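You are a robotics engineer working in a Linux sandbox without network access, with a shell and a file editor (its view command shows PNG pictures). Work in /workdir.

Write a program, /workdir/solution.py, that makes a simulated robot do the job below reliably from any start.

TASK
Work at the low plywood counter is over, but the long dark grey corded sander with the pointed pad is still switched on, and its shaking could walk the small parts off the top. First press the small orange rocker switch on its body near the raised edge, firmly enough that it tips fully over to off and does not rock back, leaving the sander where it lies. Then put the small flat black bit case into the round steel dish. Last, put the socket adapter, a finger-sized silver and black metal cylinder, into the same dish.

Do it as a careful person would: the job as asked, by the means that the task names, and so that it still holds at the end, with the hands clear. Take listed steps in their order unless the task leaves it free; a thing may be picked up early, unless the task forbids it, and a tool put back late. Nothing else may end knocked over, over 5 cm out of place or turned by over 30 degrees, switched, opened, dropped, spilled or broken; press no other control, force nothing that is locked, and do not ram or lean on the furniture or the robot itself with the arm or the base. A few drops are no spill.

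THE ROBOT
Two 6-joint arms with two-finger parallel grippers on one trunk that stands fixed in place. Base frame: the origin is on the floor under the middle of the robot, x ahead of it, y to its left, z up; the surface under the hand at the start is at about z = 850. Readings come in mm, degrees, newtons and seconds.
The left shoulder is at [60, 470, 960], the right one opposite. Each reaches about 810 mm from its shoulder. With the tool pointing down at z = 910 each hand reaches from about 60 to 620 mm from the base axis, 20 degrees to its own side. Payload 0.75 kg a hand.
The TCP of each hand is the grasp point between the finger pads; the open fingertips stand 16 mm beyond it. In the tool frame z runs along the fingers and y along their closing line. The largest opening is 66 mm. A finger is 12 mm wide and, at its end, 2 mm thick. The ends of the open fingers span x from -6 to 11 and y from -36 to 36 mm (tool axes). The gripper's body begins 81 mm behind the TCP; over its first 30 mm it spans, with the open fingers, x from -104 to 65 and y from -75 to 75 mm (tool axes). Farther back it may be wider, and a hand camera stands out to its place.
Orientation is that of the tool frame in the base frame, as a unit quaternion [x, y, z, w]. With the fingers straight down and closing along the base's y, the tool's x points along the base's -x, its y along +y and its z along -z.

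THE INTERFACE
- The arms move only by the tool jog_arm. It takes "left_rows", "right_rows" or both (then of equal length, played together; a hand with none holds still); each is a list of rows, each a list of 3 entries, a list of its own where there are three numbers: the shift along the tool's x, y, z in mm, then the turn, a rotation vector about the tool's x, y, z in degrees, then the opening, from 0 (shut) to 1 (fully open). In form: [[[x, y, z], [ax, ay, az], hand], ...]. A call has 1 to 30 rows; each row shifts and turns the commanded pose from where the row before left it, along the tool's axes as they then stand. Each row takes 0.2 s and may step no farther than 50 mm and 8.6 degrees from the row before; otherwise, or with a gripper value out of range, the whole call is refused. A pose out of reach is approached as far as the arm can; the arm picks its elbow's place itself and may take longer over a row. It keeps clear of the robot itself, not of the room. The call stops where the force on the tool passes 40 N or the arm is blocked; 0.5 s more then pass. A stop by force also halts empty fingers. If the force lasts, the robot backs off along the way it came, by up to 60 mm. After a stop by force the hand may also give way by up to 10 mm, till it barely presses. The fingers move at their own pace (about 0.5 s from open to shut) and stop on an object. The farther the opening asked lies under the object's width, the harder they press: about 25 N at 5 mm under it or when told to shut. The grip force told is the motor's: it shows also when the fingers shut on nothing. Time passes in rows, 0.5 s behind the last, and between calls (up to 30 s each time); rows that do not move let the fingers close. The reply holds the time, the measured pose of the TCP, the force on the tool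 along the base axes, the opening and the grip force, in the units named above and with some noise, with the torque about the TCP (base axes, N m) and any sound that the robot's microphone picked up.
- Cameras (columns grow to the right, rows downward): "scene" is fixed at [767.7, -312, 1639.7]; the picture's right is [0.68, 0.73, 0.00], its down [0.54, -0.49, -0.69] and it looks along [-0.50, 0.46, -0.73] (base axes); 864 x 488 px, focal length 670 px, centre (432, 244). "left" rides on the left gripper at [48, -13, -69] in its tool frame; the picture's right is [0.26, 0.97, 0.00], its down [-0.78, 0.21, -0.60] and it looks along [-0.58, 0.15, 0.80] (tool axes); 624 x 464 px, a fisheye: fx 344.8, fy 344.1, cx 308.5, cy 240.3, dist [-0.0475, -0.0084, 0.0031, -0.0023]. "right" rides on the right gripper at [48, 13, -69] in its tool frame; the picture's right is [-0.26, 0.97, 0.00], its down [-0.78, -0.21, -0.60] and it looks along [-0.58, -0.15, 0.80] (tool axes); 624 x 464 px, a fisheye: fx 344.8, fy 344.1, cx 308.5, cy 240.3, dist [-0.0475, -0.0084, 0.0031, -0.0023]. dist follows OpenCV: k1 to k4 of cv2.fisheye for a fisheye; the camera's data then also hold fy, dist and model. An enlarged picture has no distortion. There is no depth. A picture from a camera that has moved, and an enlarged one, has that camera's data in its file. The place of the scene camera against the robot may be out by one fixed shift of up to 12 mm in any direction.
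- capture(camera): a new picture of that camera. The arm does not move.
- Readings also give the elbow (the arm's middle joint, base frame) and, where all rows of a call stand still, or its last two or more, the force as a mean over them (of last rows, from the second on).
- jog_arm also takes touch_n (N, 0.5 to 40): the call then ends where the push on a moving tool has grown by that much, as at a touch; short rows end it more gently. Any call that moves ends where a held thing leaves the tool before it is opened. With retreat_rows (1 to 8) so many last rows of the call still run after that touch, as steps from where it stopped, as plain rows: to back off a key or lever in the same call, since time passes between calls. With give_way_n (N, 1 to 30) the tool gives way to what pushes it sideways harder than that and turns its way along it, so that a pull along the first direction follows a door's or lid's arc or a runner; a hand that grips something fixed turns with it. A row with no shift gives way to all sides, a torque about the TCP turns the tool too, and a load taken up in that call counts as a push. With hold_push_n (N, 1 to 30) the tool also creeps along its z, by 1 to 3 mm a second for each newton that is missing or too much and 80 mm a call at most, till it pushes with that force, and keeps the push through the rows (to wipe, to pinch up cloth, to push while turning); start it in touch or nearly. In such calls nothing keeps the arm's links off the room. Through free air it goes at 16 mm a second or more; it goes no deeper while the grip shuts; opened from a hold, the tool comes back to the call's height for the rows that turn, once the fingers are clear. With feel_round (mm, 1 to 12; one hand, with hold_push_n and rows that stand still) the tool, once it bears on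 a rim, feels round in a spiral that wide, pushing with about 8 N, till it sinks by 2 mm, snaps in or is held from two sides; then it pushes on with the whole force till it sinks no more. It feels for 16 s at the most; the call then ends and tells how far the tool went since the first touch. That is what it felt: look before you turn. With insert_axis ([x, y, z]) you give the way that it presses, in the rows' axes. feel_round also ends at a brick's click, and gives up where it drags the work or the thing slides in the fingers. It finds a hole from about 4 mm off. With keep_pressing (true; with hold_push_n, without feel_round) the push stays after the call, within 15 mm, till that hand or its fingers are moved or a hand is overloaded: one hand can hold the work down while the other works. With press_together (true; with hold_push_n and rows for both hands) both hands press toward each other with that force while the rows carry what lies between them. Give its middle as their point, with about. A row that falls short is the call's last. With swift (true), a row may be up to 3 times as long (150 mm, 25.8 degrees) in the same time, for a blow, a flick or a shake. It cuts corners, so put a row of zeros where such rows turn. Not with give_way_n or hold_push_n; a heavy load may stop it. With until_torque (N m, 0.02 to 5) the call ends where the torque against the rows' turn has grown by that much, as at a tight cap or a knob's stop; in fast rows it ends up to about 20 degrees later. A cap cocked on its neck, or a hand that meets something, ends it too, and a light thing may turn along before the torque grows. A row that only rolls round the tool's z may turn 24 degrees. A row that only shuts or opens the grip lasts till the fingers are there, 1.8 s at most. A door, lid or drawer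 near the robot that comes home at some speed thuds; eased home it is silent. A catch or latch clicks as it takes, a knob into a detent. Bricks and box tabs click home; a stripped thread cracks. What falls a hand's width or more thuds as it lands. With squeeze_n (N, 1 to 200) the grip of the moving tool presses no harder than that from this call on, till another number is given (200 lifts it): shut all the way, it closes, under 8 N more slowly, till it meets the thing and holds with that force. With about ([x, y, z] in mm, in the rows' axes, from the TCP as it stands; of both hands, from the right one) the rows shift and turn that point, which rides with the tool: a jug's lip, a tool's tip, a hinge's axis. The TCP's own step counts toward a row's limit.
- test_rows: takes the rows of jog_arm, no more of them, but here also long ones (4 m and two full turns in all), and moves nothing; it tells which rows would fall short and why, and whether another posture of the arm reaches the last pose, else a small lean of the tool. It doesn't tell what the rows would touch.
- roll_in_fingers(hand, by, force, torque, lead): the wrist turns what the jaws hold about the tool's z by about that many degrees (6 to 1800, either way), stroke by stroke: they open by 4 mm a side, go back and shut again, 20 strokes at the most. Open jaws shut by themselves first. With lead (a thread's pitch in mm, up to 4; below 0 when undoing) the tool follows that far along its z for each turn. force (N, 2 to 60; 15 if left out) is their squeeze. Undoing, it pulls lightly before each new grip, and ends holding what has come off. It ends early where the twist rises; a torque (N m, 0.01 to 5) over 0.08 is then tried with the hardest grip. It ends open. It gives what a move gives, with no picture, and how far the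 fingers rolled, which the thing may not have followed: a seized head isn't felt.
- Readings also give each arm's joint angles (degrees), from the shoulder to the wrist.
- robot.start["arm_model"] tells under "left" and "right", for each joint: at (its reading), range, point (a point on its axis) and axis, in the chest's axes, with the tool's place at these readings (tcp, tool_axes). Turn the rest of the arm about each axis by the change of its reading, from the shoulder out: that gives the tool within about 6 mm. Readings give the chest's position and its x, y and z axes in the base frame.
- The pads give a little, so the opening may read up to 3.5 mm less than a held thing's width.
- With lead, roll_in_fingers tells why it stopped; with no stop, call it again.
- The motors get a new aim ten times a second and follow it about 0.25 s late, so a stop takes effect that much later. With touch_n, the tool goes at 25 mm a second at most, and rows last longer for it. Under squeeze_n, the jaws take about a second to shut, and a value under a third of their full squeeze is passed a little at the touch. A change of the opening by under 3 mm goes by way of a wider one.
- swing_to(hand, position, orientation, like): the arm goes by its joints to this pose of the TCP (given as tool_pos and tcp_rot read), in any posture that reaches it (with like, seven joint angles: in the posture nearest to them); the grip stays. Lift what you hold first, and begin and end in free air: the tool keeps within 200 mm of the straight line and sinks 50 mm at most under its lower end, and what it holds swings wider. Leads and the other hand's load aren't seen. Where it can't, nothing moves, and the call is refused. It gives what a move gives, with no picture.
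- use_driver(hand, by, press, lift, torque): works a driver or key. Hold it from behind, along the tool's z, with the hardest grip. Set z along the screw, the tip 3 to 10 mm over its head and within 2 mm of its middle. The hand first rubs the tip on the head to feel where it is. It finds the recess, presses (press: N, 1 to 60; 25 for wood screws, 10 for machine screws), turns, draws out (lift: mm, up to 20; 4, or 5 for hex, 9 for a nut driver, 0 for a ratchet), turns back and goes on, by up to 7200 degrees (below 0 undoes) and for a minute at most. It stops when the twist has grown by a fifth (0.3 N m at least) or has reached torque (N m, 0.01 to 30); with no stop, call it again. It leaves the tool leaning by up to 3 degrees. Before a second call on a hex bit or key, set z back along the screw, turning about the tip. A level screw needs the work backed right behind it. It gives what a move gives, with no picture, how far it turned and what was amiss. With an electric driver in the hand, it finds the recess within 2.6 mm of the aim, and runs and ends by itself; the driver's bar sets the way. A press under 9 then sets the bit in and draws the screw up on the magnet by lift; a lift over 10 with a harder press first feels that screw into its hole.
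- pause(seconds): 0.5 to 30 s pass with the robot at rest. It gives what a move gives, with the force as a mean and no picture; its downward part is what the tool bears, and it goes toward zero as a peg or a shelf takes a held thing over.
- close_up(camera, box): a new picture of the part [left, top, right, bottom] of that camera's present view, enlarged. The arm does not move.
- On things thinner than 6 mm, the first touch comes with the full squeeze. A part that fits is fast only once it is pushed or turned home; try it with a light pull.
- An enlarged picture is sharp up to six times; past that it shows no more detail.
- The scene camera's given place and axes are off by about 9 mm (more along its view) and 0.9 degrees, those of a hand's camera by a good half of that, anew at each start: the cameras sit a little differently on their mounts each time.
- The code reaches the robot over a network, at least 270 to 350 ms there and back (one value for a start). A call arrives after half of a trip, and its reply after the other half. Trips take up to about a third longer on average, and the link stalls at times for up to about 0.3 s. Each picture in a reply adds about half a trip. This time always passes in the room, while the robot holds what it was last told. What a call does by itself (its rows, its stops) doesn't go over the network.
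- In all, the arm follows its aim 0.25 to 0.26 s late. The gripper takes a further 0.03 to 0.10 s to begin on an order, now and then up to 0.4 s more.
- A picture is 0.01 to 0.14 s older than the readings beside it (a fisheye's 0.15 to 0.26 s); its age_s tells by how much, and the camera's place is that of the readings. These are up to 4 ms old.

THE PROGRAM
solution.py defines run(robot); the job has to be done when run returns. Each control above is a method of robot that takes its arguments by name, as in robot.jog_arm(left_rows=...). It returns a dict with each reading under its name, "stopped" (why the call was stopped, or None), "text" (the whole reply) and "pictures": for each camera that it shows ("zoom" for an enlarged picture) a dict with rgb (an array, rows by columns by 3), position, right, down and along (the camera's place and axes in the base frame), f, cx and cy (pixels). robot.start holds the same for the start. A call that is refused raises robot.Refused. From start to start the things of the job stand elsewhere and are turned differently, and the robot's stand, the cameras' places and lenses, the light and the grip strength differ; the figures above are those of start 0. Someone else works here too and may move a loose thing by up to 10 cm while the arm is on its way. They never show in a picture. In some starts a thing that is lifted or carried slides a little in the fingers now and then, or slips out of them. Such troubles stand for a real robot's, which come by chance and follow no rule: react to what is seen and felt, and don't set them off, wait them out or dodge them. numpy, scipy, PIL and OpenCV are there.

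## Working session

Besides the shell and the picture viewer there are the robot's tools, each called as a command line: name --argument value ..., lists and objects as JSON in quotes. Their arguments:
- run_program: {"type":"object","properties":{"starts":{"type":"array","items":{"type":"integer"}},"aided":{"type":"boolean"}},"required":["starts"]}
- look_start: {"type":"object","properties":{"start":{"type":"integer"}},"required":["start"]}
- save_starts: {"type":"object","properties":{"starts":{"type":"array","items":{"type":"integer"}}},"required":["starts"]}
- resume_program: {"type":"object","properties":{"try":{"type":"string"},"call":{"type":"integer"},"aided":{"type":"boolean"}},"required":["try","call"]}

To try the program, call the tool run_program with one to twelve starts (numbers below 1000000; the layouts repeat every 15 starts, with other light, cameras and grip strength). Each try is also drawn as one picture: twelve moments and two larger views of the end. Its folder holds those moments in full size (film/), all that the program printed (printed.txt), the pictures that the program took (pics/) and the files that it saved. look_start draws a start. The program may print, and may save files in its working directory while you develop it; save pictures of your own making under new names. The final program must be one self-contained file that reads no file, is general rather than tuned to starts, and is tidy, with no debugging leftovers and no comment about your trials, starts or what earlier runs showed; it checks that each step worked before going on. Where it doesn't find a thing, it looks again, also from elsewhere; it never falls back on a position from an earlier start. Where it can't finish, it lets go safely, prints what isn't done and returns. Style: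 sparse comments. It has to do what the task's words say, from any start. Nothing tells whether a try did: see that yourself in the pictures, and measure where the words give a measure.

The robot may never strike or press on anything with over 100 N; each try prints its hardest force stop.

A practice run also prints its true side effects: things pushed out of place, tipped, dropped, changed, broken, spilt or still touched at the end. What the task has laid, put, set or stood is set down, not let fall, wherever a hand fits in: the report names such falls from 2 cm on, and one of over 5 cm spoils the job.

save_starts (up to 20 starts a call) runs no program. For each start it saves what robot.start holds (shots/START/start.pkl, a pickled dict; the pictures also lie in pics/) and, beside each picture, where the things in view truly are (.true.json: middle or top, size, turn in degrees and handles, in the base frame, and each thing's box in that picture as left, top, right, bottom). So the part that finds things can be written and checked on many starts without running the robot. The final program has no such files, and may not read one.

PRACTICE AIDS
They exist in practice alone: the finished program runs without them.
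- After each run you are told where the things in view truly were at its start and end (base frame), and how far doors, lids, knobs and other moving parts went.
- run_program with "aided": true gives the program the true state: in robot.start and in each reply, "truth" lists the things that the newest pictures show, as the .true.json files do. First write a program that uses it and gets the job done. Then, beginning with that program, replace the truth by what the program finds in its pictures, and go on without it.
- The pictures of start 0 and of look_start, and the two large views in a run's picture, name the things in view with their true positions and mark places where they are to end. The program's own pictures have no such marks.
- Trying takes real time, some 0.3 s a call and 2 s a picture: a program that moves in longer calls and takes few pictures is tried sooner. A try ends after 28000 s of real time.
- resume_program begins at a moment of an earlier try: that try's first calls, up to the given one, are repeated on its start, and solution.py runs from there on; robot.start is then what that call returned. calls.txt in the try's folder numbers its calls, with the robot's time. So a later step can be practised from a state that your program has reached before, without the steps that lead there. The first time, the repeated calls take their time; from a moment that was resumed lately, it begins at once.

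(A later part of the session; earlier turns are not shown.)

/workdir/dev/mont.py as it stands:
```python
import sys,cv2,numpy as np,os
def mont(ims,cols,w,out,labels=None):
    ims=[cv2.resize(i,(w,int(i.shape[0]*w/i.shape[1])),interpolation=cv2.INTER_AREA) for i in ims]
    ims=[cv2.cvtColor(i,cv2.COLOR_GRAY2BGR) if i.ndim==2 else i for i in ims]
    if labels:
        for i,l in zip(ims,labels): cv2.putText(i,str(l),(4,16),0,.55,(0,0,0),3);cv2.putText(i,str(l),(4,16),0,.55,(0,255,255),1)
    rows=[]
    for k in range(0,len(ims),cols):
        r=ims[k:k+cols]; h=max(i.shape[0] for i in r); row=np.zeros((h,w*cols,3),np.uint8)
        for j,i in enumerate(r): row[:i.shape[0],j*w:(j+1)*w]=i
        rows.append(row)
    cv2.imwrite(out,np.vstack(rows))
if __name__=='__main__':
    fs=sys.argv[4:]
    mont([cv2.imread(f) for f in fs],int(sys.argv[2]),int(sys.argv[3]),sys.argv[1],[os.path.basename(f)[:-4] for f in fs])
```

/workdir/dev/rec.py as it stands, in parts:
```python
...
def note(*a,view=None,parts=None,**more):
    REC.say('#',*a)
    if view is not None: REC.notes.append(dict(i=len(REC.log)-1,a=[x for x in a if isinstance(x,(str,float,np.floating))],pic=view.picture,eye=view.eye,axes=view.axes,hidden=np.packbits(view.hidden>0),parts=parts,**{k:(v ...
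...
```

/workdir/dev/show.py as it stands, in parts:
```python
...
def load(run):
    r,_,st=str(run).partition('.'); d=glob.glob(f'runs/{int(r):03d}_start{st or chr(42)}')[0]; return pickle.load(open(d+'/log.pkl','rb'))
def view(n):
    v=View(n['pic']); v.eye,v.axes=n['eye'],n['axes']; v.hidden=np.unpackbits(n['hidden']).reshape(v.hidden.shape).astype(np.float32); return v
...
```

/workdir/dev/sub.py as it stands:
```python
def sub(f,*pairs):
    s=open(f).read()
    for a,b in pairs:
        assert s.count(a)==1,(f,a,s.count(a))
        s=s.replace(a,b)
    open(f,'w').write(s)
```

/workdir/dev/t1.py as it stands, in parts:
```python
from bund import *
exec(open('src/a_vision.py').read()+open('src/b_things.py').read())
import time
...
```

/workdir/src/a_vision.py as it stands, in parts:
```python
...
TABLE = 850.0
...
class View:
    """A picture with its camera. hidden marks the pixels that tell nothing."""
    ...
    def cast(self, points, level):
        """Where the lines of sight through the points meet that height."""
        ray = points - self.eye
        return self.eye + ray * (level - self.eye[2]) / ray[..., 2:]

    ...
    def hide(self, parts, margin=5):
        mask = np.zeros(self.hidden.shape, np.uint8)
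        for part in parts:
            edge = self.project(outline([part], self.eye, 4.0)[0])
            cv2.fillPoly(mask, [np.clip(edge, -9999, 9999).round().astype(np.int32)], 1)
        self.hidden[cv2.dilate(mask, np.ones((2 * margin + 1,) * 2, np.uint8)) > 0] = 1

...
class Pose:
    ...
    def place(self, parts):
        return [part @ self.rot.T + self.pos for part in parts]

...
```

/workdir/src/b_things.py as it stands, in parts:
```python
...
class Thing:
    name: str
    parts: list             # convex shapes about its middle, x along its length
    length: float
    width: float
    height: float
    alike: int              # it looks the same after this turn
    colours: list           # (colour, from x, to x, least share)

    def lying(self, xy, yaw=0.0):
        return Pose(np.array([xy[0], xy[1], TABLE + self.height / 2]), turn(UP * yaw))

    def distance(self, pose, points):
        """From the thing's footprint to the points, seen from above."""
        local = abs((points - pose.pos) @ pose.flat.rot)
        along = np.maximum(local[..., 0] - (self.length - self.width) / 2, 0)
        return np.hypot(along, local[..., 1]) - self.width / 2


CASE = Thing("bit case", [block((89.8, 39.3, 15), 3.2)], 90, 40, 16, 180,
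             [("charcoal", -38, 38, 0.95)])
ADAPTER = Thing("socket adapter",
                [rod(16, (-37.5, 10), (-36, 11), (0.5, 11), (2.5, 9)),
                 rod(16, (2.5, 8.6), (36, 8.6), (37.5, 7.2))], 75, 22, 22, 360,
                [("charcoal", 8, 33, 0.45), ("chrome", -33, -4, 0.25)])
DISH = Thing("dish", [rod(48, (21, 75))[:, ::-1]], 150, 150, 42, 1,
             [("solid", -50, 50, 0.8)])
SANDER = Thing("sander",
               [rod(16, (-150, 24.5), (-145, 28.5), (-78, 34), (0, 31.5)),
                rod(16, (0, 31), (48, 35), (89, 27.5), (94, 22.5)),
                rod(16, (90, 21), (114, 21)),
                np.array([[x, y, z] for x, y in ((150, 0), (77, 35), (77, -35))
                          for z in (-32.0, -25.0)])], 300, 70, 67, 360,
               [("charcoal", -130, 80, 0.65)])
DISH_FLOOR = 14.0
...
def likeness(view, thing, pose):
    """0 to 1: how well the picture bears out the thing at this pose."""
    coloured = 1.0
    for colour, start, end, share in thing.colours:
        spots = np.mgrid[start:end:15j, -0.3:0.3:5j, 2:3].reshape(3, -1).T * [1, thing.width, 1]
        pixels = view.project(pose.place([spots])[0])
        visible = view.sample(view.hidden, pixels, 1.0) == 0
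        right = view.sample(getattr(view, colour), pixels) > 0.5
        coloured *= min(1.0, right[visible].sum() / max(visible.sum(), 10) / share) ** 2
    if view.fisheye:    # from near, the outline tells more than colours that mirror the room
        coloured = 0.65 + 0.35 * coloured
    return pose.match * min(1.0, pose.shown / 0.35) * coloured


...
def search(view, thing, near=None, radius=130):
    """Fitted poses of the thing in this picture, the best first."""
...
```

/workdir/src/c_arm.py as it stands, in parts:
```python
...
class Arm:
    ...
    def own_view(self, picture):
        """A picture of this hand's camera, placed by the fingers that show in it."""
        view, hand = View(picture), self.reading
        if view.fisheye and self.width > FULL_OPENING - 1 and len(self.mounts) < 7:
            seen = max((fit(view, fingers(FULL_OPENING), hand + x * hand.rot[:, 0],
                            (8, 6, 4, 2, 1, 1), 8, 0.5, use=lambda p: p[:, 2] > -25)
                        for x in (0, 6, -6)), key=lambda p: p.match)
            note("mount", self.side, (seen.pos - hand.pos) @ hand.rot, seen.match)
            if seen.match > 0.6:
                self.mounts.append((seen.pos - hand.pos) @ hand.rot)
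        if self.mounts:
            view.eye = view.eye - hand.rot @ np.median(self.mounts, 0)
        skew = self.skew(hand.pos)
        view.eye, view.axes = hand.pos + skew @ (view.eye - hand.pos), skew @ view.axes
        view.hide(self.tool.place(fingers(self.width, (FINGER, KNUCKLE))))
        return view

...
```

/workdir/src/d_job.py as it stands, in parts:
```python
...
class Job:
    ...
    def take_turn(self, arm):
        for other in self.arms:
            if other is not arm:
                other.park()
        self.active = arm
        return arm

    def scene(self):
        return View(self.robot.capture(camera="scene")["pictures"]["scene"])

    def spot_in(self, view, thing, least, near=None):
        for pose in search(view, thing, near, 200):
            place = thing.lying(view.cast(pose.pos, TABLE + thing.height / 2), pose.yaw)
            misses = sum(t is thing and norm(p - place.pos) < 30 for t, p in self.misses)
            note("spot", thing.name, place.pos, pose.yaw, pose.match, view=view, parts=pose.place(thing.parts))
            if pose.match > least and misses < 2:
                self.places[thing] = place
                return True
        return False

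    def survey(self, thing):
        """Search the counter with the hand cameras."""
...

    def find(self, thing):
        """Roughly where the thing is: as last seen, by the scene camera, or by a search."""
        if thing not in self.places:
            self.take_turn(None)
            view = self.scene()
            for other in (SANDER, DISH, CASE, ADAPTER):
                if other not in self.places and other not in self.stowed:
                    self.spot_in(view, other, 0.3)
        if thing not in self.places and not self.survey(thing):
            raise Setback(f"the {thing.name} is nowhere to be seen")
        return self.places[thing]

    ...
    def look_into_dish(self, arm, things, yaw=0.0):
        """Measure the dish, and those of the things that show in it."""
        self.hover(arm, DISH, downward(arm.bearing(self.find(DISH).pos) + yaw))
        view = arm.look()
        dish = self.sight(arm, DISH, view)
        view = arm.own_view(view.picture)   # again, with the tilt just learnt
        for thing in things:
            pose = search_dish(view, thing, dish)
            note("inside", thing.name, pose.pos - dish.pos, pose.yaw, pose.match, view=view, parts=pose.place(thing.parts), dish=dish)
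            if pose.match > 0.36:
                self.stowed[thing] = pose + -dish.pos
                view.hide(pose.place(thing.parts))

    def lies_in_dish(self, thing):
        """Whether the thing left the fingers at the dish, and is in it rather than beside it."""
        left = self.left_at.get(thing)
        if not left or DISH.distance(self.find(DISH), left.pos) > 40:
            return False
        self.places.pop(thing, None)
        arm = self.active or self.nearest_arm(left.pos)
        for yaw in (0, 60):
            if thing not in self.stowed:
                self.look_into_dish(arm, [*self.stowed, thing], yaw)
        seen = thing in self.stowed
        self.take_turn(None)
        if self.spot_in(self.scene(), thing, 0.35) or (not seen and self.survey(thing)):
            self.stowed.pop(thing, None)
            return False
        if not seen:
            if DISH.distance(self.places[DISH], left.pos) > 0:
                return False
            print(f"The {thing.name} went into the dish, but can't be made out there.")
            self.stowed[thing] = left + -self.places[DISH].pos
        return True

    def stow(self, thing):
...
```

```bash
cd /workdir && cat > dev/fp2.py <<'E'
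import sys; sys.path.insert(0,'dev')
from show import *
import json
from multiprocessing import Pool
N={'bit case':CASE,'socket adapter':ADAPTER,'steel parts dish':DISH,'detail sander':SANDER}
def truth(s):
    T={}
    for k in range(s%15,60,15):
      for f in glob.glob(f'shots/{k}/pics/*.true.json'):
        d=json.load(open(f)); L=d if isinstance(d,list) else d.get('things') or []
        T.update({t['name']:np.array(t['centre']) for t in L if 'size' in t and 'centre' in t})
    return T
def one(s):
    st=pickle.load(open(f'shots/{s}/start.pkl','rb')); v=View(st['pictures']['scene']); T=truth(s); out=[]
    for n,th in N.items():
        ps=search(v,th); best=0
        for p in ps:
            q=v.cast(p.pos,TABLE+th.height/2); k=min(T,key=lambda k:norm(T[k]-q))
            if norm(q-T[n])<50: best=max(best,p.match)
            elif p.match>0.3: out.append(f'{s} FALSE {n} {p.match:.2f} {q} near {k} {norm(T[k]-q):.0f}')
        if best<0.45: out.append(f'{s} low {n} {best:.2f}')
    return out
if __name__=='__main__':
    cv2.setNumThreads(1)
    for l in sorted(sum(Pool(2).map(one,range(60)),[]),key=lambda l:l.split()[1:3]): print(l)
E
OMP_NUM_THREADS=1 python3 dev/fp2.py
```

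```text
2 FALSE bit case 0.38 [464.3 410.1 858. ] near detail sander 151
3 FALSE bit case 0.39 [513.1 140.2 858. ] near detail sander 128
3 FALSE bit case 0.36 [ 138.4 -426.5  858. ] near socket adapter 263
4 FALSE bit case 0.46 [ 498.9 -424.2  858. ] near digital level 41
18 FALSE bit case 0.35 [247.3  66.7 858. ] near steel parts dish 107
19 FALSE bit case 0.35 [ 528.1 -436.7  858. ] near digital level 40
19 FALSE bit case 0.32 [479.1 126.9 858. ] near detail sander 94
20 FALSE bit case 0.32 [543.3  62.3 858. ] near detail sander 114
29 FALSE bit case 0.37 [261.8 124.2 858. ] near steel parts dish 113
33 FALSE bit case 0.48 [141.3 529.8 858. ] near steel parts dish 445
34 FALSE bit case 0.35 [464.7 107.1 858. ] near detail sander 116
40 FALSE bit case 0.30 [ 310.2 -311.3  858. ] near digital level 186
42 FALSE bit case 0.31 [462.5  67.4 858. ] near steel parts dish 135
51 FALSE bit case 0.31 [496.9 466.2 858. ] near detail sander 203
53 FALSE bit case 0.39 [501.8  57.  858. ] near detail sander 111
55 FALSE bit case 0.39 [143.1 198.6 858. ] near steel parts dish 162
55 FALSE bit case 0.35 [ 673.1 -336.2  858. ] near laser measure 136
55 FALSE bit case 0.31 [ 429. -168.  858.] near digital level 146
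59 FALSE bit case 0.35 [574.9  62.1 858. ] near detail sander 109
0 FALSE detail sander 0.32 [178.  390.6 883.5] near steel parts dish 299
0 FALSE detail sander 0.30 [494.5 359.2 883.5] near detail sander 144
1 FALSE detail sander 0.32 [176.7 435.8 883.5] near steel parts dish 303
3 FALSE detail sander 0.31 [129.3  -6.3 883.5] near steel parts dish 246
4 FALSE detail sander 0.33 [ 160.7 -362.1  883.5] near socket adapter 260
5 FALSE detail sander 0.31 [170.  400.8 883.5] near steel parts dish 373
7 FALSE detail sander 0.30 [ 210.5 -342.8  883.5] near socket adapter 311
8 FALSE detail sander 0.41 [516.4 297.2 883.5] near detail sander 133
8 FALSE detail sander 0.33 [522.9  25.8 883.5] near bit case 90
9 FALSE detail sander 0.31 [ 201.1 -325.3  883.5] near socket adapter 143
10 FALSE detail sander 0.32 [ 180.1 -377.4  883.5] near digital level 325
13 FALSE detail sander 0.31 [197.5 436.6 883.5] near steel parts dish 290
15 FALSE detail sander 0.32 [170.3 442.2 883.5] near steel parts dish 347
16 FALSE detail sander 0.31 [514.1 316.7 883.5] near detail sander 103
18 FALSE detail sander 0.34 [167.1 427.5 883.5] near steel parts dish 342
19 FALSE detail sander 0.30 [ 185.7 -313.2  883.5] near socket adapter 206
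20 FALSE detail sander 0.34 [473.3 492.  883.5] near detail sander 328
22 FALSE detail sander 0.35 [219.5 441.8 883.5] near steel parts dish 284
22 FALSE detail sander 0.33 [ 245.8 -371.2  883.5] near socket adapter 333
23 FALSE detail sander 0.31 [ 189.9 -367.6  883.5] near socket adapter 206
26 FALSE detail sander 0.32 [200.2 286.4 883.5] near detail sander 323
26 FALSE detail sander 0.32 [516.  322.9 883.5] near detail sander 159
28 FALSE detail sander 0.32 [168.3 439.3 883.5] near steel parts dish 302
31 FALSE detail sander 0.30 [161.8 431.4 883.5] near steel parts dish 304
32 FALSE detail sander 0.35 [171.6 438.8 883.5] near steel parts dish 315
33 FALSE detail sander 0.31 [148.3 428.7 883.5] near steel parts dish 353
37 FALSE detail sander 0.34 [ 237.5 -304.9  883.5] near socket adapter 269
38 FALSE detail sander 0.31 [ 178.8 -371.4  883.5] near socket adapter 217
40 FALSE detail sander 0.33 [166.7 361.5 883.5] near steel parts dish 224
42 FALSE detail sander 0.31 [ 169.4 -359.6  883.5] near socket adapter 189
46 FALSE detail sander 0.30 [498.7 341.5 883.5] near detail sander 126
48 FALSE detail sander 0.35 [195.6 431.8 883.5] near steel parts dish 333
48 FALSE detail sander 0.32 [ 205.3 -375.3  883.5] near socket adapter 188
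49 FALSE detail sander 0.30 [ 199.4 -338.1  883.5] near socket adapter 218
49 FALSE detail sander 0.30 [207.  406.2 883.5] near steel parts dish 345
51 FALSE detail sander 0.32 [503.9 432.4 883.5] near detail sander 167
52 FALSE detail sander 0.32 [224.5 396.9 883.5] near steel parts dish 243
52 FALSE detail sander 0.30 [ 216.5 -332.2  883.5] near socket adapter 299
53 FALSE detail sander 0.37 [500.4  47.2 883.5] near bit case 113
54 FALSE detail sander 0.31 [ 172.7 -367.6  883.5] near socket adapter 193
56 FALSE detail sander 0.32 [ 175.4 -380.6  883.5] near socket adapter 228
59 FALSE detail sander 0.38 [ 140.1 -344.7  883.5] near bit case 295
59 FALSE detail sander 0.33 [ 140.7 -195.   883.5] near bit case 261
59 FALSE detail sander 0.32 [141.5 -43.9 883.5] near steel parts dish 273
0 FALSE socket adapter 0.40 [465.9 171.5 861. ] near detail sander 60
4 FALSE socket adapter 0.42 [ 493.6 -326.3  861. ] near digital level 82
4 FALSE socket adapter 0.30 [469.7 102.7 861. ] near detail sander 118
8 FALSE socket adapter 0.31 [495.8  46.3 861. ] near bit case 111
18 FALSE socket adapter 0.60 [ 463.6 -306.   861. ] near digital level 104
22 FALSE socket adapter 0.33 [507.7  78.9 861. ] near detail sander 144
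30 FALSE socket adapter 0.38 [ 471.6 -284.8  861. ] near digital level 74
37 FALSE socket adapter 0.37 [ 567.2 -272.9  861. ] near bit case 142
43 FALSE socket adapter 0.37 [466.3 220.2 861. ] near detail sander 60
58 FALSE socket adapter 0.41 [457.8 199.7 861. ] near detail sander 81
3 FALSE steel parts dish 0.37 [ 528.7 -346.9  871. ] near digital level 66
5 FALSE steel parts dish 0.32 [ 541.1 -435.   871. ] near socket adapter 350
8 FALSE steel parts dish 0.32 [ 603.7 -375.2  871. ] near socket adapter 294
21 FALSE steel parts dish 0.30 [ 545.9 -182.3  871. ] near digital level 101
30 FALSE steel parts dish 0.31 [ 548.6 -275.6  871. ] near laser measure 36
48 FALSE steel parts dish 0.37 [ 567.5 -332.4  871. ] near digital level 102
54 FALSE steel parts dish 0.30 [ 541.7 -414.4  871. ] near bit case 285
50 low detail sander 0.32
0 low socket adapter 0.00
7 low socket adapter 0.43
37 low socket adapter 0.33
16 low steel parts dish 0.44
58 low steel parts dish 0.44
```

```bash
cd /workdir && cat > dev/fp3.py <<'E'
import sys; sys.path.insert(0,'dev')
from show import *
from fp2 import truth
from multiprocessing import Pool
N={'bit case':CASE,'socket adapter':ADAPTER,'steel parts dish':DISH}
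def check(tag,v,T):
    out=[]
    for n,th in N.items():
        for p in search(v,th):
            q=v.cast(p.pos,TABLE+th.height/2); k=min(T,key=lambda k:norm(T[k]-q))
            if norm(q-T[n])>45+0.05*norm(q-v.eye) and p.match>0.45: out.append(f'{tag} {n} {p.match:.2f} shown {p.shown:.2f} {p.pos} d {norm(q-v.eye):.0f} near {k} {norm(T[k]-q):.0f}')
    return out
def one(s):
    if isinstance(s,str):
        log,notes=load(s); T=truth(int(s.split('.')[1])); out=[]; done=set()
        for n in notes:
            if n['a'][0] in('sight',) and n['i'] not in done:
                done.add(n['i'])
                for e in log[:n['i']+1]: T.update({t['name']:np.array(t['centre']) for t in e[2].get('truth') or [] if 'size' in t and 'centre' in t})
                out+=check(f"{s}:{n['i']}",view(n),T)
        return out
    class R: start=pickle.load(open(f'shots/{s}/start.pkl','rb'))
    return sum((check(f'{s}{side[0]}',Arm(R,side).own_view(R.start['pictures'][side]),truth(s)) for side in('left','right')),[])
if __name__=='__main__':
    cv2.setNumThreads(1)
    L=sum(Pool(2).map(one,['9.7','10.13','10.2','10.8','10.11']+list(range(30)),1),[])
    print(len(L))
    for l in sorted(L,key=lambda l:l.split(' shown')[0][-4:])[::-1][:40]: print(l)
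E
time OMP_NUM_THREADS=1 python3 dev/fp3.py
```

```text
78
10.13:115 bit case 0.75 shown 0.36 [ 195.9 -160.8  880. ] d 161 near socket adapter 122
17r bit case 0.74 shown 0.47 [486.2 318.1 858.5] d 537 near detail sander 61
10.11:61 bit case 0.72 shown 0.45 [ 161.9 -425.8  861.3] d 319 near socket adapter 268
10.2:22 socket adapter 0.69 shown 1.00 [ 693.8 -310.8  858. ] d 714 near laser measure 126
10.13:88 bit case 0.66 shown 0.29 [183.6 -12.7 853.5] d 145 near bit case 103
10.13:145 bit case 0.65 shown 0.31 [182.  -10.2 850.7] d 140 near socket adapter 99
9.7:117 socket adapter 0.65 shown 0.39 [ 252.8 -243.6  864. ] d 521 near digital level 372
7l socket adapter 0.64 shown 0.41 [ 522.8 -132.8  862.1] d 562 near bit case 6
10.2:90 socket adapter 0.64 shown 1.00 [ 676.5 -305.8  858.5] d 709 near moisture meter 39
10.2:58 socket adapter 0.64 shown 1.00 [ 688.7 -311.2  858. ] d 720 near moisture meter 49
7l bit case 0.59 shown 0.43 [175.9 491.2 851.8] d 417 near steel parts dish 344
2l bit case 0.59 shown 0.48 [177.4 460.4 864.3] d 387 near steel parts dish 336
10.13:168 bit case 0.59 shown 0.97 [ 709.7 -304.3  862.7] d 780 near battery pack 61
13r bit case 0.58 shown 0.58 [492.  305.7 855.1] d 524 near detail sander 46
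11l bit case 0.58 shown 0.37 [500.2 365.6 859.2] d 481 near detail sander 201
1r socket adapter 0.57 shown 1.00 [ 623.8 -272.6  858.9] d 536 near laser measure 60
10.11:46 bit case 0.57 shown 0.74 [521.4  55.5 847.8] d 228 near detail sander 121
10.2:28 bit case 0.57 shown 0.76 [510.2 180.7 833.5] d 130 near bit case 100
28r bit case 0.56 shown 0.60 [ 172.7 -353.4  866.9] d 450 near socket adapter 235
27r socket adapter 0.56 shown 1.00 [ 685.3 -426.8  856. ] d 649 near bit case 371
6l bit case 0.56 shown 0.42 [ 499.7 -139.2  861.7] d 663 near digital level 127
2r bit case 0.56 shown 1.00 [ 702.3 -291.3  870.4] d 621 near laser measure 159
11l socket adapter 0.55 shown 0.46 [487.6 363.9 861.7] d 475 near detail sander 200
10.11:76 bit case 0.55 shown 0.58 [176.8 -85.  860. ] d 203 near socket adapter 165
10.2:65 socket adapter 0.55 shown 0.53 [ 617.6 -193.4  866.4] d 361 near moisture meter 64
17r bit case 0.54 shown 0.67 [ 160.4 -397.8  856.8] d 473 near digital level 346
3r socket adapter 0.54 shown 0.84 [ 672.1 -349.4  854.7] d 590 near digital level 179
9.7:77 bit case 0.54 shown 0.76 [563.8 113.  844. ] d 280 near detail sander 93
16r bit case 0.53 shown 0.64 [ 165.5 -400.   855.5] d 475 near digital level 332
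11l socket adapter 0.53 shown 0.40 [491.4 331.7 854.3] d 491 near detail sander 177
1r bit case 0.53 shown 0.68 [ 164.  -427.6  856.6] d 475 near digital level 339
10.13:140 socket adapter 0.53 shown 0.57 [ 442.6 -437.8  863.2] d 551 near digital level 55
0r socket adapter 0.52 shown 1.00 [ 672.4 -307.5  851.3] d 575 near laser measure 89
10.13:135 socket adapter 0.52 shown 1.00 [ 649.1 -413.1  859.3] d 649 near moisture meter 28
10.13:113 bit case 0.52 shown 0.78 [502.1 165.5 855.7] d 466 near detail sander 109
9.7:92 bit case 0.52 shown 0.70 [229.2 190.4 851.9] d 247 near bit case 115
9.7:56 steel parts dish 0.52 shown 0.76 [544.8 168.8 869.5] d 371 near detail sander 48
23r bit case 0.51 shown 0.71 [ 165.2 -412.8  855.3] d 460 near socket adapter 251
16r socket adapter 0.51 shown 1.00 [ 622.8 -269.7  860.7] d 543 near laser measure 62
12r steel parts dish 0.51 shown 0.61 [ 609.9 -373.6  869.8] d 554 near bit case 286
real	0m38.366s
user	1m11.644s
sys	0m1.561s
```

```bash
cd /workdir && python3 - <<'E'
import sys; sys.path.insert(0,'dev')
from sub import sub
sub('src/b_things.py',
('''    colours: list           # (colour, from x, to x, least share)
''','''    colours: list           # (colour, from x, to x, least share)
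    telling: float = 0.9    # share of its outline that has to be in view to be sure of it
'''),
('''[("solid", -50, 50, 0.8)])''','''[("solid", -50, 50, 0.8)], 0.35)'''),
('''[("charcoal", -130, 80, 0.65)])''','''[("charcoal", -130, 80, 0.65)], 0.5)'''),
('''    if view.fisheye:    # from near, the outline tells more than colours that mirror the room
        coloured = 0.65 + 0.35 * coloured
    return pose.match * min(1.0, pose.shown / 0.35) * coloured
''','''    if norm(pose.pos - view.eye) < 420:     # from near, the outline tells more than the colours
        coloured = 0.65 + 0.35 * coloured
    return pose.match * min(1.0, pose.shown / thing.telling) * coloured
'''))
sub('src/c_arm.py',('''        if seen.match > 0.6:
            pose = Pose(view.cast''','''        if seen.match > 0.5:
            pose = Pose(view.cast'''))
sub('src/d_job.py',
('''            note("spot", thing''','''            sander = self.places.get(SANDER)
            on_sander = sander and SANDER.distance(sander, place.pos) < 10
            note("spot", thing'''),
('''if pose.match > least and misses < 2:''','''if pose.match > least and misses < 2 and not on_sander:'''),
('''        """Measure the dish, and those of the things that show in it."""''','''        """Measure the dish and those of the things that show in it; gives the picture."""'''),
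('''                view.hide(pose.place(thing.parts))
''','''                view.hide(pose.place(thing.parts))
        return view
'''),
('''            if thing not in self.stowed:
                self.look_into_dish(arm, [*self.stowed, thing], yaw)
        seen = thing in self.stowed
        self.take_turn(None)
        if self.spot_in(self.scene(), thing, 0.35) or (not seen and self.survey(thing)):
            self.stowed.pop(thing, None)
            return False
        if not seen:
            if DISH.distance(self.places[DISH], left.pos) > 0:
                return False
            print(f"The {thing.name} went into the dish, but can't be made out there.")
            self.stowed[thing] = left + -self.places[DISH].pos
        return True
''','''            view = self.look_into_dish(arm, [*self.stowed, thing], yaw)
            if self.spot_in(view, thing, 0.6, left.pos):
                self.stowed.pop(thing, None)
                return False
            if thing in self.stowed:
                return True
        if self.seek(thing) or DISH.distance(self.places[DISH], left.pos) > 0:
            return False
        print(f"The {thing.name} went into the dish, but can't be made out there.")
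        self.stowed[thing] = left + -self.places[DISH].pos
        return True
'''),
('''    def find(self, thing):
        """Roughly where the thing is: as last seen, by the scene camera, or by a search."""
        if thing not in self.places:
            self.take_turn(None)
            view = self.scene()
            for other in (SANDER, DISH, CASE, ADAPTER):
                if other not in self.places and other not in self.stowed:
                    self.spot_in(view, other, 0.3)
        if thing not in self.places and not self.survey(thing):
''','''    def seek(self, thing):
        self.take_turn(None)
        view = self.scene()
        for other in (SANDER, DISH, CASE, ADAPTER):
            if other not in self.places and other not in self.stowed:
                self.spot_in(view, other, 0.3)
        return thing in self.places or self.survey(thing)

    def find(self, thing):
        if thing not in self.places and not self.seek(thing):
'''))
E
sh dev/mk.sh dev/rec.py; OMP_NUM_THREADS=1 python3 dev/fp3.py | head -12; OMP_NUM_THREADS=1 python3 dev/fp2.py | grep low; grep -h "sight bit\|sight sock" runs/0{09,10}*/trace.txt | sed 's/\[[^]]*\]//g' | awk '{print $4,$(NF-1),$NF}' | sort | tr '\n' ';'
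```

```text
24
10.2:22 socket adapter 0.69 shown 1.00 [ 693.8 -310.8  858. ] d 714 near laser measure 126
10.2:90 socket adapter 0.64 shown 1.00 [ 676.5 -305.8  858.5] d 709 near moisture meter 39
10.2:58 socket adapter 0.64 shown 1.00 [ 688.7 -311.2  858. ] d 720 near moisture meter 49
10.13:168 bit case 0.59 shown 0.97 [ 709.7 -304.3  862.7] d 780 near battery pack 61
1r socket adapter 0.57 shown 1.00 [ 623.8 -272.6  858.9] d 536 near laser measure 60
27r socket adapter 0.56 shown 1.00 [ 685.3 -426.8  856. ] d 649 near bit case 371
2r bit case 0.56 shown 1.00 [ 702.3 -291.3  870.4] d 621 near laser measure 159
9.7:56 steel parts dish 0.52 shown 0.76 [544.8 168.8 869.5] d 371 near detail sander 48
16r socket adapter 0.51 shown 1.00 [ 622.8 -269.7  860.7] d 543 near laser measure 62
3r socket adapter 0.50 shown 0.90 [ 673.6 -345.1  853.4] d 587 near digital level 181
2r socket adapter 0.49 shown 1.00 [ 642.7 -272.7  855.6] d 539 near laser measure 66
50 low detail sander 0.32
0 low socket adapter 0.00
7 low socket adapter 0.43
37 low socket adapter 0.33
16 low steel parts dish 0.44
58 low steel parts dish 0.44
bit 0.96 1.0;bit 0.97 1.0;bit 0.97 1.0;bit 0.98 1.0;bit 0.98 1.0;bit 0.99 1.0;bit 0.99 1.0;bit 1.0 0.82;bit 1.0 1.0;bit 1.0 1.0;bit 1.0 1.0;bit 1.0 1.0;bit 1.0 1.0;bit 1.0 1.0;bit 1.0 1.0;bit 1.0 1.0;bit 1.0 1.0;bit 1.0 1.0;bit 1.0 1.0;bit 1.0 1.0;bit 1.0 1.0;bit 1.0 1.0;bit 1.0 1.0;bit 1.0 1.0;bit 1.0 1.0;bit 1.0 1.0;socket 0.65 1.0;socket 0.68 1.0;socket 0.69 1.0;socket 0.72 1.0;socket 0.75 1.0;socket 0.75 1.0;socket 0.76 1.0;socket 0.76 1.0;socket 0.78 1.0;socket 0.78 1.0;socket 0.8 1.0;socket 0.8 1.0;socket 0.81 1.0;socket 0.83 1.0;socket 0.87 1.0;socket 0.88 1.0;socket 0.91 1.0;socket 0.97 1.0;
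```

run_program --starts '[0,1,3,4,5,6]' --aided true

```text
start 0: the program ran to its end; ended at 168 s after 95 calls; force stops 0; side effects: none; picture: runs/011_start0/film.png
truly, at the start (base frame, mm): detail sander switch middle [531.0, 220.0, 899.0], turned to 30.0 degrees (shut 0.0, open 30.0); bit case middle [383.0, -48.0, 858.0], turned 164.0 degrees; steel parts dish middle [344.0, 142.0, 871.0], turned 107.0 degrees; socket adapter middle [214.0, -97.0, 861.0], turned -98.0 degrees; detail sander middle [500.0, 215.0, 883.0], turned -90.0 degrees; laser measure power button middle [570.0, -266.0, 884.0], slid to -0.0 (shut 0.0, open 4.0); laser measure measure button middle [570.0, -290.0, 884.0], slid to -0.0 (shut 0.0, open 4.0); digital level middle [495.0, -354.0, 875.0], turned -90.0 degrees; laser measure middle [570.0, -304.0, 864.0], turned -90.0 degrees
truly, at the end (base frame, mm): detail sander switch middle [533.0, 220.0, 894.0], turned to 0.1 degrees (shut 0.0, open 30.0); bit case middle [332.0, 148.0, 872.0], turned 66.0 degrees; steel parts dish middle [344.0, 142.0, 871.0], turned 107.0 degrees; socket adapter middle [377.0, 132.0, 874.0], turned -112.0 degrees; pine cleat first screw middle [520.0, -675.0, 900.0], slid to 0.0 (shut 0.0, open 20.0); digital level middle [495.0, -354.0, 875.0], turned -90.0 degrees; digital level power button middle [495.0, -277.0, 906.0], slid to -0.0 (shut 0.0, open 4.0); pine cleat middle [520.0, -710.0, 869.0], turned -90.0 degrees; laser measure measure button middle [570.0, -290.0, 884.0], slid to -0.0 (shut 0.0, open 4.0); detail sander middle [500.0, 215.0, 883.0], turned -90.0 degrees; laser measure middle [570.0, -304.0, 864.0], turned -90.0 degrees; laser measure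 power button middle [570.0, -266.0, 884.0], slid to -0.0 (shut 0.0, open 4.0); old batten middle [610.0, -710.0, 869.0], turned -90.0 degrees
truly, parts that move: detail sander switch turns from 0 (shut) to 30 (open) degrees: 30 at the start, 0.1 to 30 on the way, 0.1 at the end; laser measure power button slides from 0 (shut) to 4 (open) mm: -0 at the start, -0 to -0 on the way, -0 at the end; laser measure measure button slides from 0 (shut) to 4 (open) mm: -0 at the start, -0 to -0 on the way, -0 at the end; digital level power button slides from 0 (shut) to 4 (open) mm: -0 at the start, -0 to -0 on the way, -0 at the end; moisture meter power button slides from 0 (shut) to 4 (open) mm: -0 at the start, -0 to -0 on the way, -0 at the end; pine cleat first screw slides from 0 (shut) to 20 (open) mm: 0 at the start, 0 to 0 on the way, 0 at the end
Done.

start 1: the program ran to its end; ended at 246 s after 133 calls; force stops 1, the hardest at 40 N; side effects: sorting dish was pushed out of place; picture: runs/011_start1/film.png
truly, at the start (base frame, mm): detail sander switch middle [530.0, 220.0, 899.0], turned to 30.0 degrees (shut 0.0, open 30.0); bit case middle [438.0, -104.0, 858.0], turned 165.0 degrees; steel parts dish middle [275.0, 150.0, 871.0], turned 172.0 degrees; socket adapter middle [285.0, -63.0, 861.0], turned -90.0 degrees; detail sander middle [500.0, 215.0, 883.0], turned -90.0 degrees; digital level power button middle [495.0, -275.0, 906.0], slid to -0.0 (shut 0.0, open 4.0); laser measure power button middle [570.0, -264.0, 884.0], slid to -0.0 (shut 0.0, open 4.0); digital level middle [495.0, -352.0, 875.0], turned -90.0 degrees; laser measure measure button middle [570.0, -288.0, 884.0], slid to -0.0 (shut 0.0, open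 4.0); laser measure middle [570.0, -302.0, 864.0], turned -90.0 degrees
truly, at the end (base frame, mm): detail sander switch middle [533.0, 220.0, 894.0], turned to -0.0 degrees (shut 0.0, open 30.0); bit case middle [356.0, 76.0, 872.0], turned -121.0 degrees; steel parts dish middle [367.0, 67.0, 871.0], turned 147.0 degrees; socket adapter middle [397.0, 51.0, 874.0], turned -121.0 degrees; pine cleat first screw middle [520.0, -675.0, 900.0], slid to 0.0 (shut 0.0, open 20.0); digital level middle [495.0, -352.0, 875.0], turned -90.0 degrees; pine cleat middle [520.0, -710.0, 869.0], turned -90.0 degrees; pine cleat second screw middle [520.0, -745.0, 900.0], slid to 0.0 (shut 0.0, open 20.0); digital level power button middle [495.0, -275.0, 906.0], slid to -0.0 (shut 0.0, open 4.0); detail sander middle [500.0, 215.0, 883.0], turned -90.0 degrees; laser measure measure button middle [570.0, -288.0, 884.0], slid to -0.0 (shut 0.0, open 4.0); laser measure middle [570.0, -302.0, 864.0], turned -90.0 degrees; old batten middle [610.0, -710.0, 869.0], turned -90.0 degrees; laser measure power button middle [570.0, -264.0, 884.0], slid to -0.0 (shut 0.0, open 4.0)
truly, parts that move: detail sander switch turns from 0 (shut) to 30 (open) degrees: 30 at the start, -0 to 30 on the way, -0 at the end; digital level power button slides from 0 (shut) to 4 (open) mm: -0 at the start, -0 to -0 on the way, -0 at the end; laser measure power button slides from 0 (shut) to 4 (open) mm: -0 at the start, -0 to -0 on the way, -0 at the end; laser measure measure button slides from 0 (shut) to 4 (open) mm: -0 at the start, -0 to -0 on the way, -0 at the end; moisture meter power button slides from 0 (shut) to 4 (open) mm: -0 at the start, -0 to -0 on the way, -0 at the end; screw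 gun direction switch slides from -4 (shut) to 4 (open) mm: 0 at the start, 0 to 0 on the way, 0 at the end; screw gun trigger slides from 0 (shut) to 7 (open) mm: -0 at the start, -0 to -0 on the way, -0 at the end; pine cleat first screw slides from 0 (shut) to 20 (open) mm: 0 at the start, 0 to 0 on the way, 0 at the end
Setback: the right arm was stopped: stopped in row 2 (right hand): the force on the tool passed its limit at 40 N (the readings are from after the stop); the commanded pose is now the measured one
Done.

start 3: the program ran to its end; ended at 193 s after 122 calls; force stops 0; side effects: none; picture: runs/011_start3/film.png
truly, at the start (base frame, mm): detail sander switch middle [531.0, 270.0, 899.0], turned to 30.0 degrees (shut 0.0, open 30.0); bit case middle [432.0, -183.0, 858.0], turned -140.0 degrees; steel parts dish middle [334.0, 129.0, 871.0], turned 91.0 degrees; socket adapter middle [279.0, -204.0, 861.0], turned 24.0 degrees; laser measure power button middle [570.0, -316.0, 884.0], slid to -0.0 (shut 0.0, open 4.0); laser measure measure button middle [570.0, -340.0, 884.0], slid to -0.0 (shut 0.0, open 4.0); digital level middle [495.0, -404.0, 875.0], turned -90.0 degrees
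truly, at the end (base frame, mm): detail sander switch middle [533.0, 270.0, 894.0], turned to -0.0 degrees (shut 0.0, open 30.0); bit case middle [317.0, 137.0, 872.0], turned -117.0 degrees; steel parts dish middle [334.0, 128.0, 871.0], turned 91.0 degrees; socket adapter middle [359.0, 115.0, 874.0], turned 66.0 degrees; digital level middle [495.0, -404.0, 875.0], turned -90.0 degrees; pine cleat first screw middle [520.0, -625.0, 900.0], slid to 0.0 (shut 0.0, open 20.0); pine cleat middle [520.0, -660.0, 869.0], turned -90.0 degrees; pine cleat second screw middle [520.0, -695.0, 900.0], slid to 0.0 (shut 0.0, open 20.0); detail sander middle [500.0, 265.0, 883.0], turned -90.0 degrees; laser measure middle [570.0, -354.0, 864.0], turned -90.0 degrees; old batten middle [610.0, -660.0, 869.0], turned -90.0 degrees; moisture meter middle [650.0, -361.0, 863.0], turned -90.0 degrees
truly, parts that move: detail sander switch turns from 0 (shut) to 30 (open) degrees: 30 at the start, -0 to 30 on the way, -0 at the end; laser measure power button slides from 0 (shut) to 4 (open) mm: -0 at the start, -0 to -0 on the way, -0 at the end; laser measure measure button slides from 0 (shut) to 4 (open) mm: -0 at the start, -0 to -0 on the way, -0 at the end; moisture meter power button slides from 0 (shut) to 4 (open) mm: -0 at the start, -0 to -0 on the way, -0 at the end; digital level power button slides from 0 (shut) to 4 (open) mm: -0 at the start, -0 to -0 on the way, -0 at the end; screw gun trigger slides from 0 (shut) to 7 (open) mm: -0 at the start, -0 to -0 on the way, -0 at the end; screw gun chuck turns from 0 (shut) to 360 (open) degrees: 0 at the start, 0 to 0 on the way, 0 at the end; screw gun direction switch slides from -4 (shut) to 4 (open) mm: 0 at the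 start, 0 to 0 on the way, 0 at the end
Setback: the right arm was stopped: stopped in row 3 (right hand): the held thing left the tool; the commanded pose is now the measured one
Done.

start 4: the program ran to its end; ended at 158 s after 95 calls; force stops 0; side effects: none; picture: runs/011_start4/film.png
truly, at the start (base frame, mm): detail sander switch middle [530.0, 220.0, 899.0], turned to 30.0 degrees (shut 0.0, open 30.0); bit case middle [552.0, -104.0, 858.0], turned -138.0 degrees; steel parts dish middle [350.0, 92.0, 871.0], turned -155.0 degrees; socket adapter middle [320.0, -158.0, 861.0], turned -75.0 degrees; detail sander middle [500.0, 215.0, 883.0], turned -90.0 degrees; digital level power button middle [527.0, -323.0, 906.0], slid to -0.0 (shut 0.0, open 4.0); laser measure power button middle [602.0, -312.0, 884.0], slid to -0.0 (shut 0.0, open 4.0)
truly, at the end (base frame, mm): detail sander switch middle [533.0, 220.0, 894.0], turned to -0.0 degrees (shut 0.0, open 30.0); bit case middle [331.0, 102.0, 872.0], turned -119.0 degrees; steel parts dish middle [350.0, 92.0, 871.0], turned -155.0 degrees; socket adapter middle [372.0, 78.0, 874.0], turned -117.0 degrees; pine cleat first screw middle [520.0, -675.0, 900.0], slid to 0.0 (shut 0.0, open 20.0); digital level middle [527.0, -400.0, 875.0], turned -90.0 degrees; digital level power button middle [527.0, -323.0, 906.0], slid to -0.0 (shut 0.0, open 4.0); pine cleat middle [520.0, -710.0, 869.0], turned -90.0 degrees; laser measure measure button middle [602.0, -336.0, 884.0], slid to -0.0 (shut 0.0, open 4.0); laser measure middle [602.0, -350.0, 864.0], turned -90.0 degrees; detail sander middle [500.0, 215.0, 883.0], turned -90.0 degrees; laser measure power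 button middle [602.0, -312.0, 884.0], slid to -0.0 (shut 0.0, open 4.0); old batten middle [610.0, -710.0, 869.0], turned -90.0 degrees
truly, parts that move: detail sander switch turns from 0 (shut) to 30 (open) degrees: 30 at the start, 0 to 30 on the way, -0 at the end; digital level power button slides from 0 (shut) to 4 (open) mm: -0 at the start, -0 to -0 on the way, -0 at the end; laser measure power button slides from 0 (shut) to 4 (open) mm: -0 at the start, -0 to -0 on the way, -0 at the end; laser measure measure button slides from 0 (shut) to 4 (open) mm: -0 at the start, -0 to -0 on the way, -0 at the end; moisture meter power button slides from 0 (shut) to 4 (open) mm: -0 at the start, -0 to -0 on the way, -0 at the end; screw gun chuck turns from 0 (shut) to 360 (open) degrees: 0 at the start, 0 to 0 on the way, 0 at the end; pine cleat first screw slides from 0 (shut) to 20 (open) mm: 0 at the start, 0 to 0 on the way, 0 at the end
Done.

start 5: the program ran to its end; ended at 163 s after 95 calls; force stops 0; side effects: none; picture: runs/011_start5/film.png
truly, at the start (base frame, mm): detail sander switch middle [531.0, 170.0, 899.0], turned to 30.0 degrees (shut 0.0, open 30.0); bit case middle [440.0, -68.0, 858.0], turned 24.0 degrees; steel parts dish middle [276.0, 43.0, 871.0], turned -56.0 degrees; socket adapter middle [219.0, -298.0, 861.0], turned -118.0 degrees; detail sander middle [500.0, 165.0, 883.0], turned -90.0 degrees; digital level power button middle [495.0, -441.0, 906.0], slid to -0.0 (shut 0.0, open 4.0)
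truly, at the end (base frame, mm): detail sander switch middle [533.0, 170.0, 894.0], turned to -0.0 degrees (shut 0.0, open 30.0); bit case middle [348.0, 3.0, 872.0], turned 119.0 degrees; steel parts dish middle [334.0, -5.0, 871.0], turned -56.0 degrees; socket adapter middle [309.0, -15.0, 874.0], turned -62.0 degrees; digital level power button middle [495.0, -441.0, 906.0], slid to -0.0 (shut 0.0, open 4.0); digital level middle [495.0, -518.0, 875.0], turned -90.0 degrees; laser measure measure button middle [570.0, -454.0, 884.0], slid to -0.0 (shut 0.0, open 4.0); laser measure power button middle [570.0, -430.0, 884.0], slid to -0.0 (shut 0.0, open 4.0); laser measure middle [570.0, -468.0, 864.0], turned -90.0 degrees; pine cleat first screw middle [520.0, -725.0, 900.0], slid to 0.0 (shut 0.0, open 20.0); pine cleat middle [520.0, -760.0, 869.0], turned -90.0 degrees; pine cleat second screw middle [520.0, -795.0, 900.0], slid to 0.0 (shut 0.0, open 20.0); moisture meter power button middle [650.0, -427.0, 882.0], slid to -0.0 (shut 0.0, open 4.0); moisture meter middle [650.0, -475.0, 863.0], turned -90.0 degrees; detail sander middle [500.0, 165.0, 883.0], turned -90.0 degrees; old batten middle [610.0, -760.0, 869.0], turned -90.0 degrees
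truly, parts that move: detail sander switch turns from 0 (shut) to 30 (open) degrees: 30 at the start, -0 to 30 on the way, -0 at the end; digital level power button slides from 0 (shut) to 4 (open) mm: -0 at the start, -0 to -0 on the way, -0 at the end; laser measure measure button slides from 0 (shut) to 4 (open) mm: -0 at the start, -0 to -0 on the way, -0 at the end; laser measure power button slides from 0 (shut) to 4 (open) mm: -0 at the start, -0 to -0 on the way, -0 at the end; pine cleat first screw slides from 0 (shut) to 20 (open) mm: 0 at the start, 0 to 0 on the way, 0 at the end; pine cleat second screw slides from 0 (shut) to 20 (open) mm: 0 at the start, 0 to 0 on the way, 0 at the end; moisture meter power button slides from 0 (shut) to 4 (open) mm: -0 at the start, -0 to -0 on the way, -0 at the end
Done.

start 6: the program ran to its end; ended at 152 s after 93 calls; force stops 0; side effects: none; picture: runs/011_start6/film.png
truly, at the start (base frame, mm): detail sander switch middle [530.0, 270.0, 899.0], turned to 30.0 degrees (shut 0.0, open 30.0); bit case middle [452.0, 36.0, 858.0], turned 127.0 degrees; steel parts dish middle [300.0, 329.0, 871.0], turned 121.0 degrees; socket adapter middle [268.0, 115.0, 861.0], turned -15.0 degrees; pine cleat first screw middle [520.0, -625.0, 900.0], slid to 0.0 (shut 0.0, open 20.0); detail sander middle [500.0, 265.0, 883.0], turned -90.0 degrees; digital level middle [495.0, -269.0, 875.0], turned -90.0 degrees; pine cleat second screw middle [520.0, -695.0, 900.0], slid to 0.0 (shut 0.0, open 20.0); pine cleat middle [520.0, -660.0, 869.0], turned -90.0 degrees; digital level power button middle [495.0, -192.0, 906.0], slid to -0.0 (shut 0.0, open 4.0)
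truly, at the end (base frame, mm): detail sander switch middle [533.0, 270.0, 894.0], turned to -0.0 degrees (shut 0.0, open 30.0); bit case middle [290.0, 332.0, 872.0], turned 68.0 degrees; steel parts dish middle [302.0, 328.0, 871.0], turned 121.0 degrees; socket adapter middle [331.0, 316.0, 874.0], turned -111.0 degrees; pine cleat first screw middle [520.0, -625.0, 900.0], slid to 0.0 (shut 0.0, open 20.0); pine cleat middle [520.0, -660.0, 869.0], turned -90.0 degrees; pine cleat second screw middle [520.0, -695.0, 900.0], slid to 0.0 (shut 0.0, open 20.0); detail sander middle [500.0, 265.0, 883.0], turned -90.0 degrees; digital level middle [495.0, -269.0, 875.0], turned -90.0 degrees; old batten middle [610.0, -660.0, 869.0], turned -90.0 degrees; digital level power button middle [495.0, -192.0, 906.0], slid to -0.0 (shut 0.0, open 4.0); laser measure middle [570.0, -219.0, 864.0], turned -90.0 degrees
truly, parts that move: detail sander switch turns from 0 (shut) to 30 (open) degrees: 30 at the start, -0 to 30 on the way, -0 at the end; pine cleat first screw slides from 0 (shut) to 20 (open) mm: 0 at the start, 0 to 0 on the way, 0 at the end; pine cleat second screw slides from 0 (shut) to 20 (open) mm: 0 at the start, 0 to 0 on the way, 0 at the end; digital level power button slides from 0 (shut) to 4 (open) mm: -0 at the start, -0 to -0 on the way, -0 at the end; laser measure measure button slides from 0 (shut) to 4 (open) mm: -0 at the start, -0 to -0 on the way, -0 at the end; laser measure power button slides from 0 (shut) to 4 (open) mm: -0 at the start, -0 to -0 on the way, -0 at the end; moisture meter power button slides from 0 (shut) to 4 (open) mm: -0 at the start, -0 to -0 on the way, -0 at the end
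Done.
```

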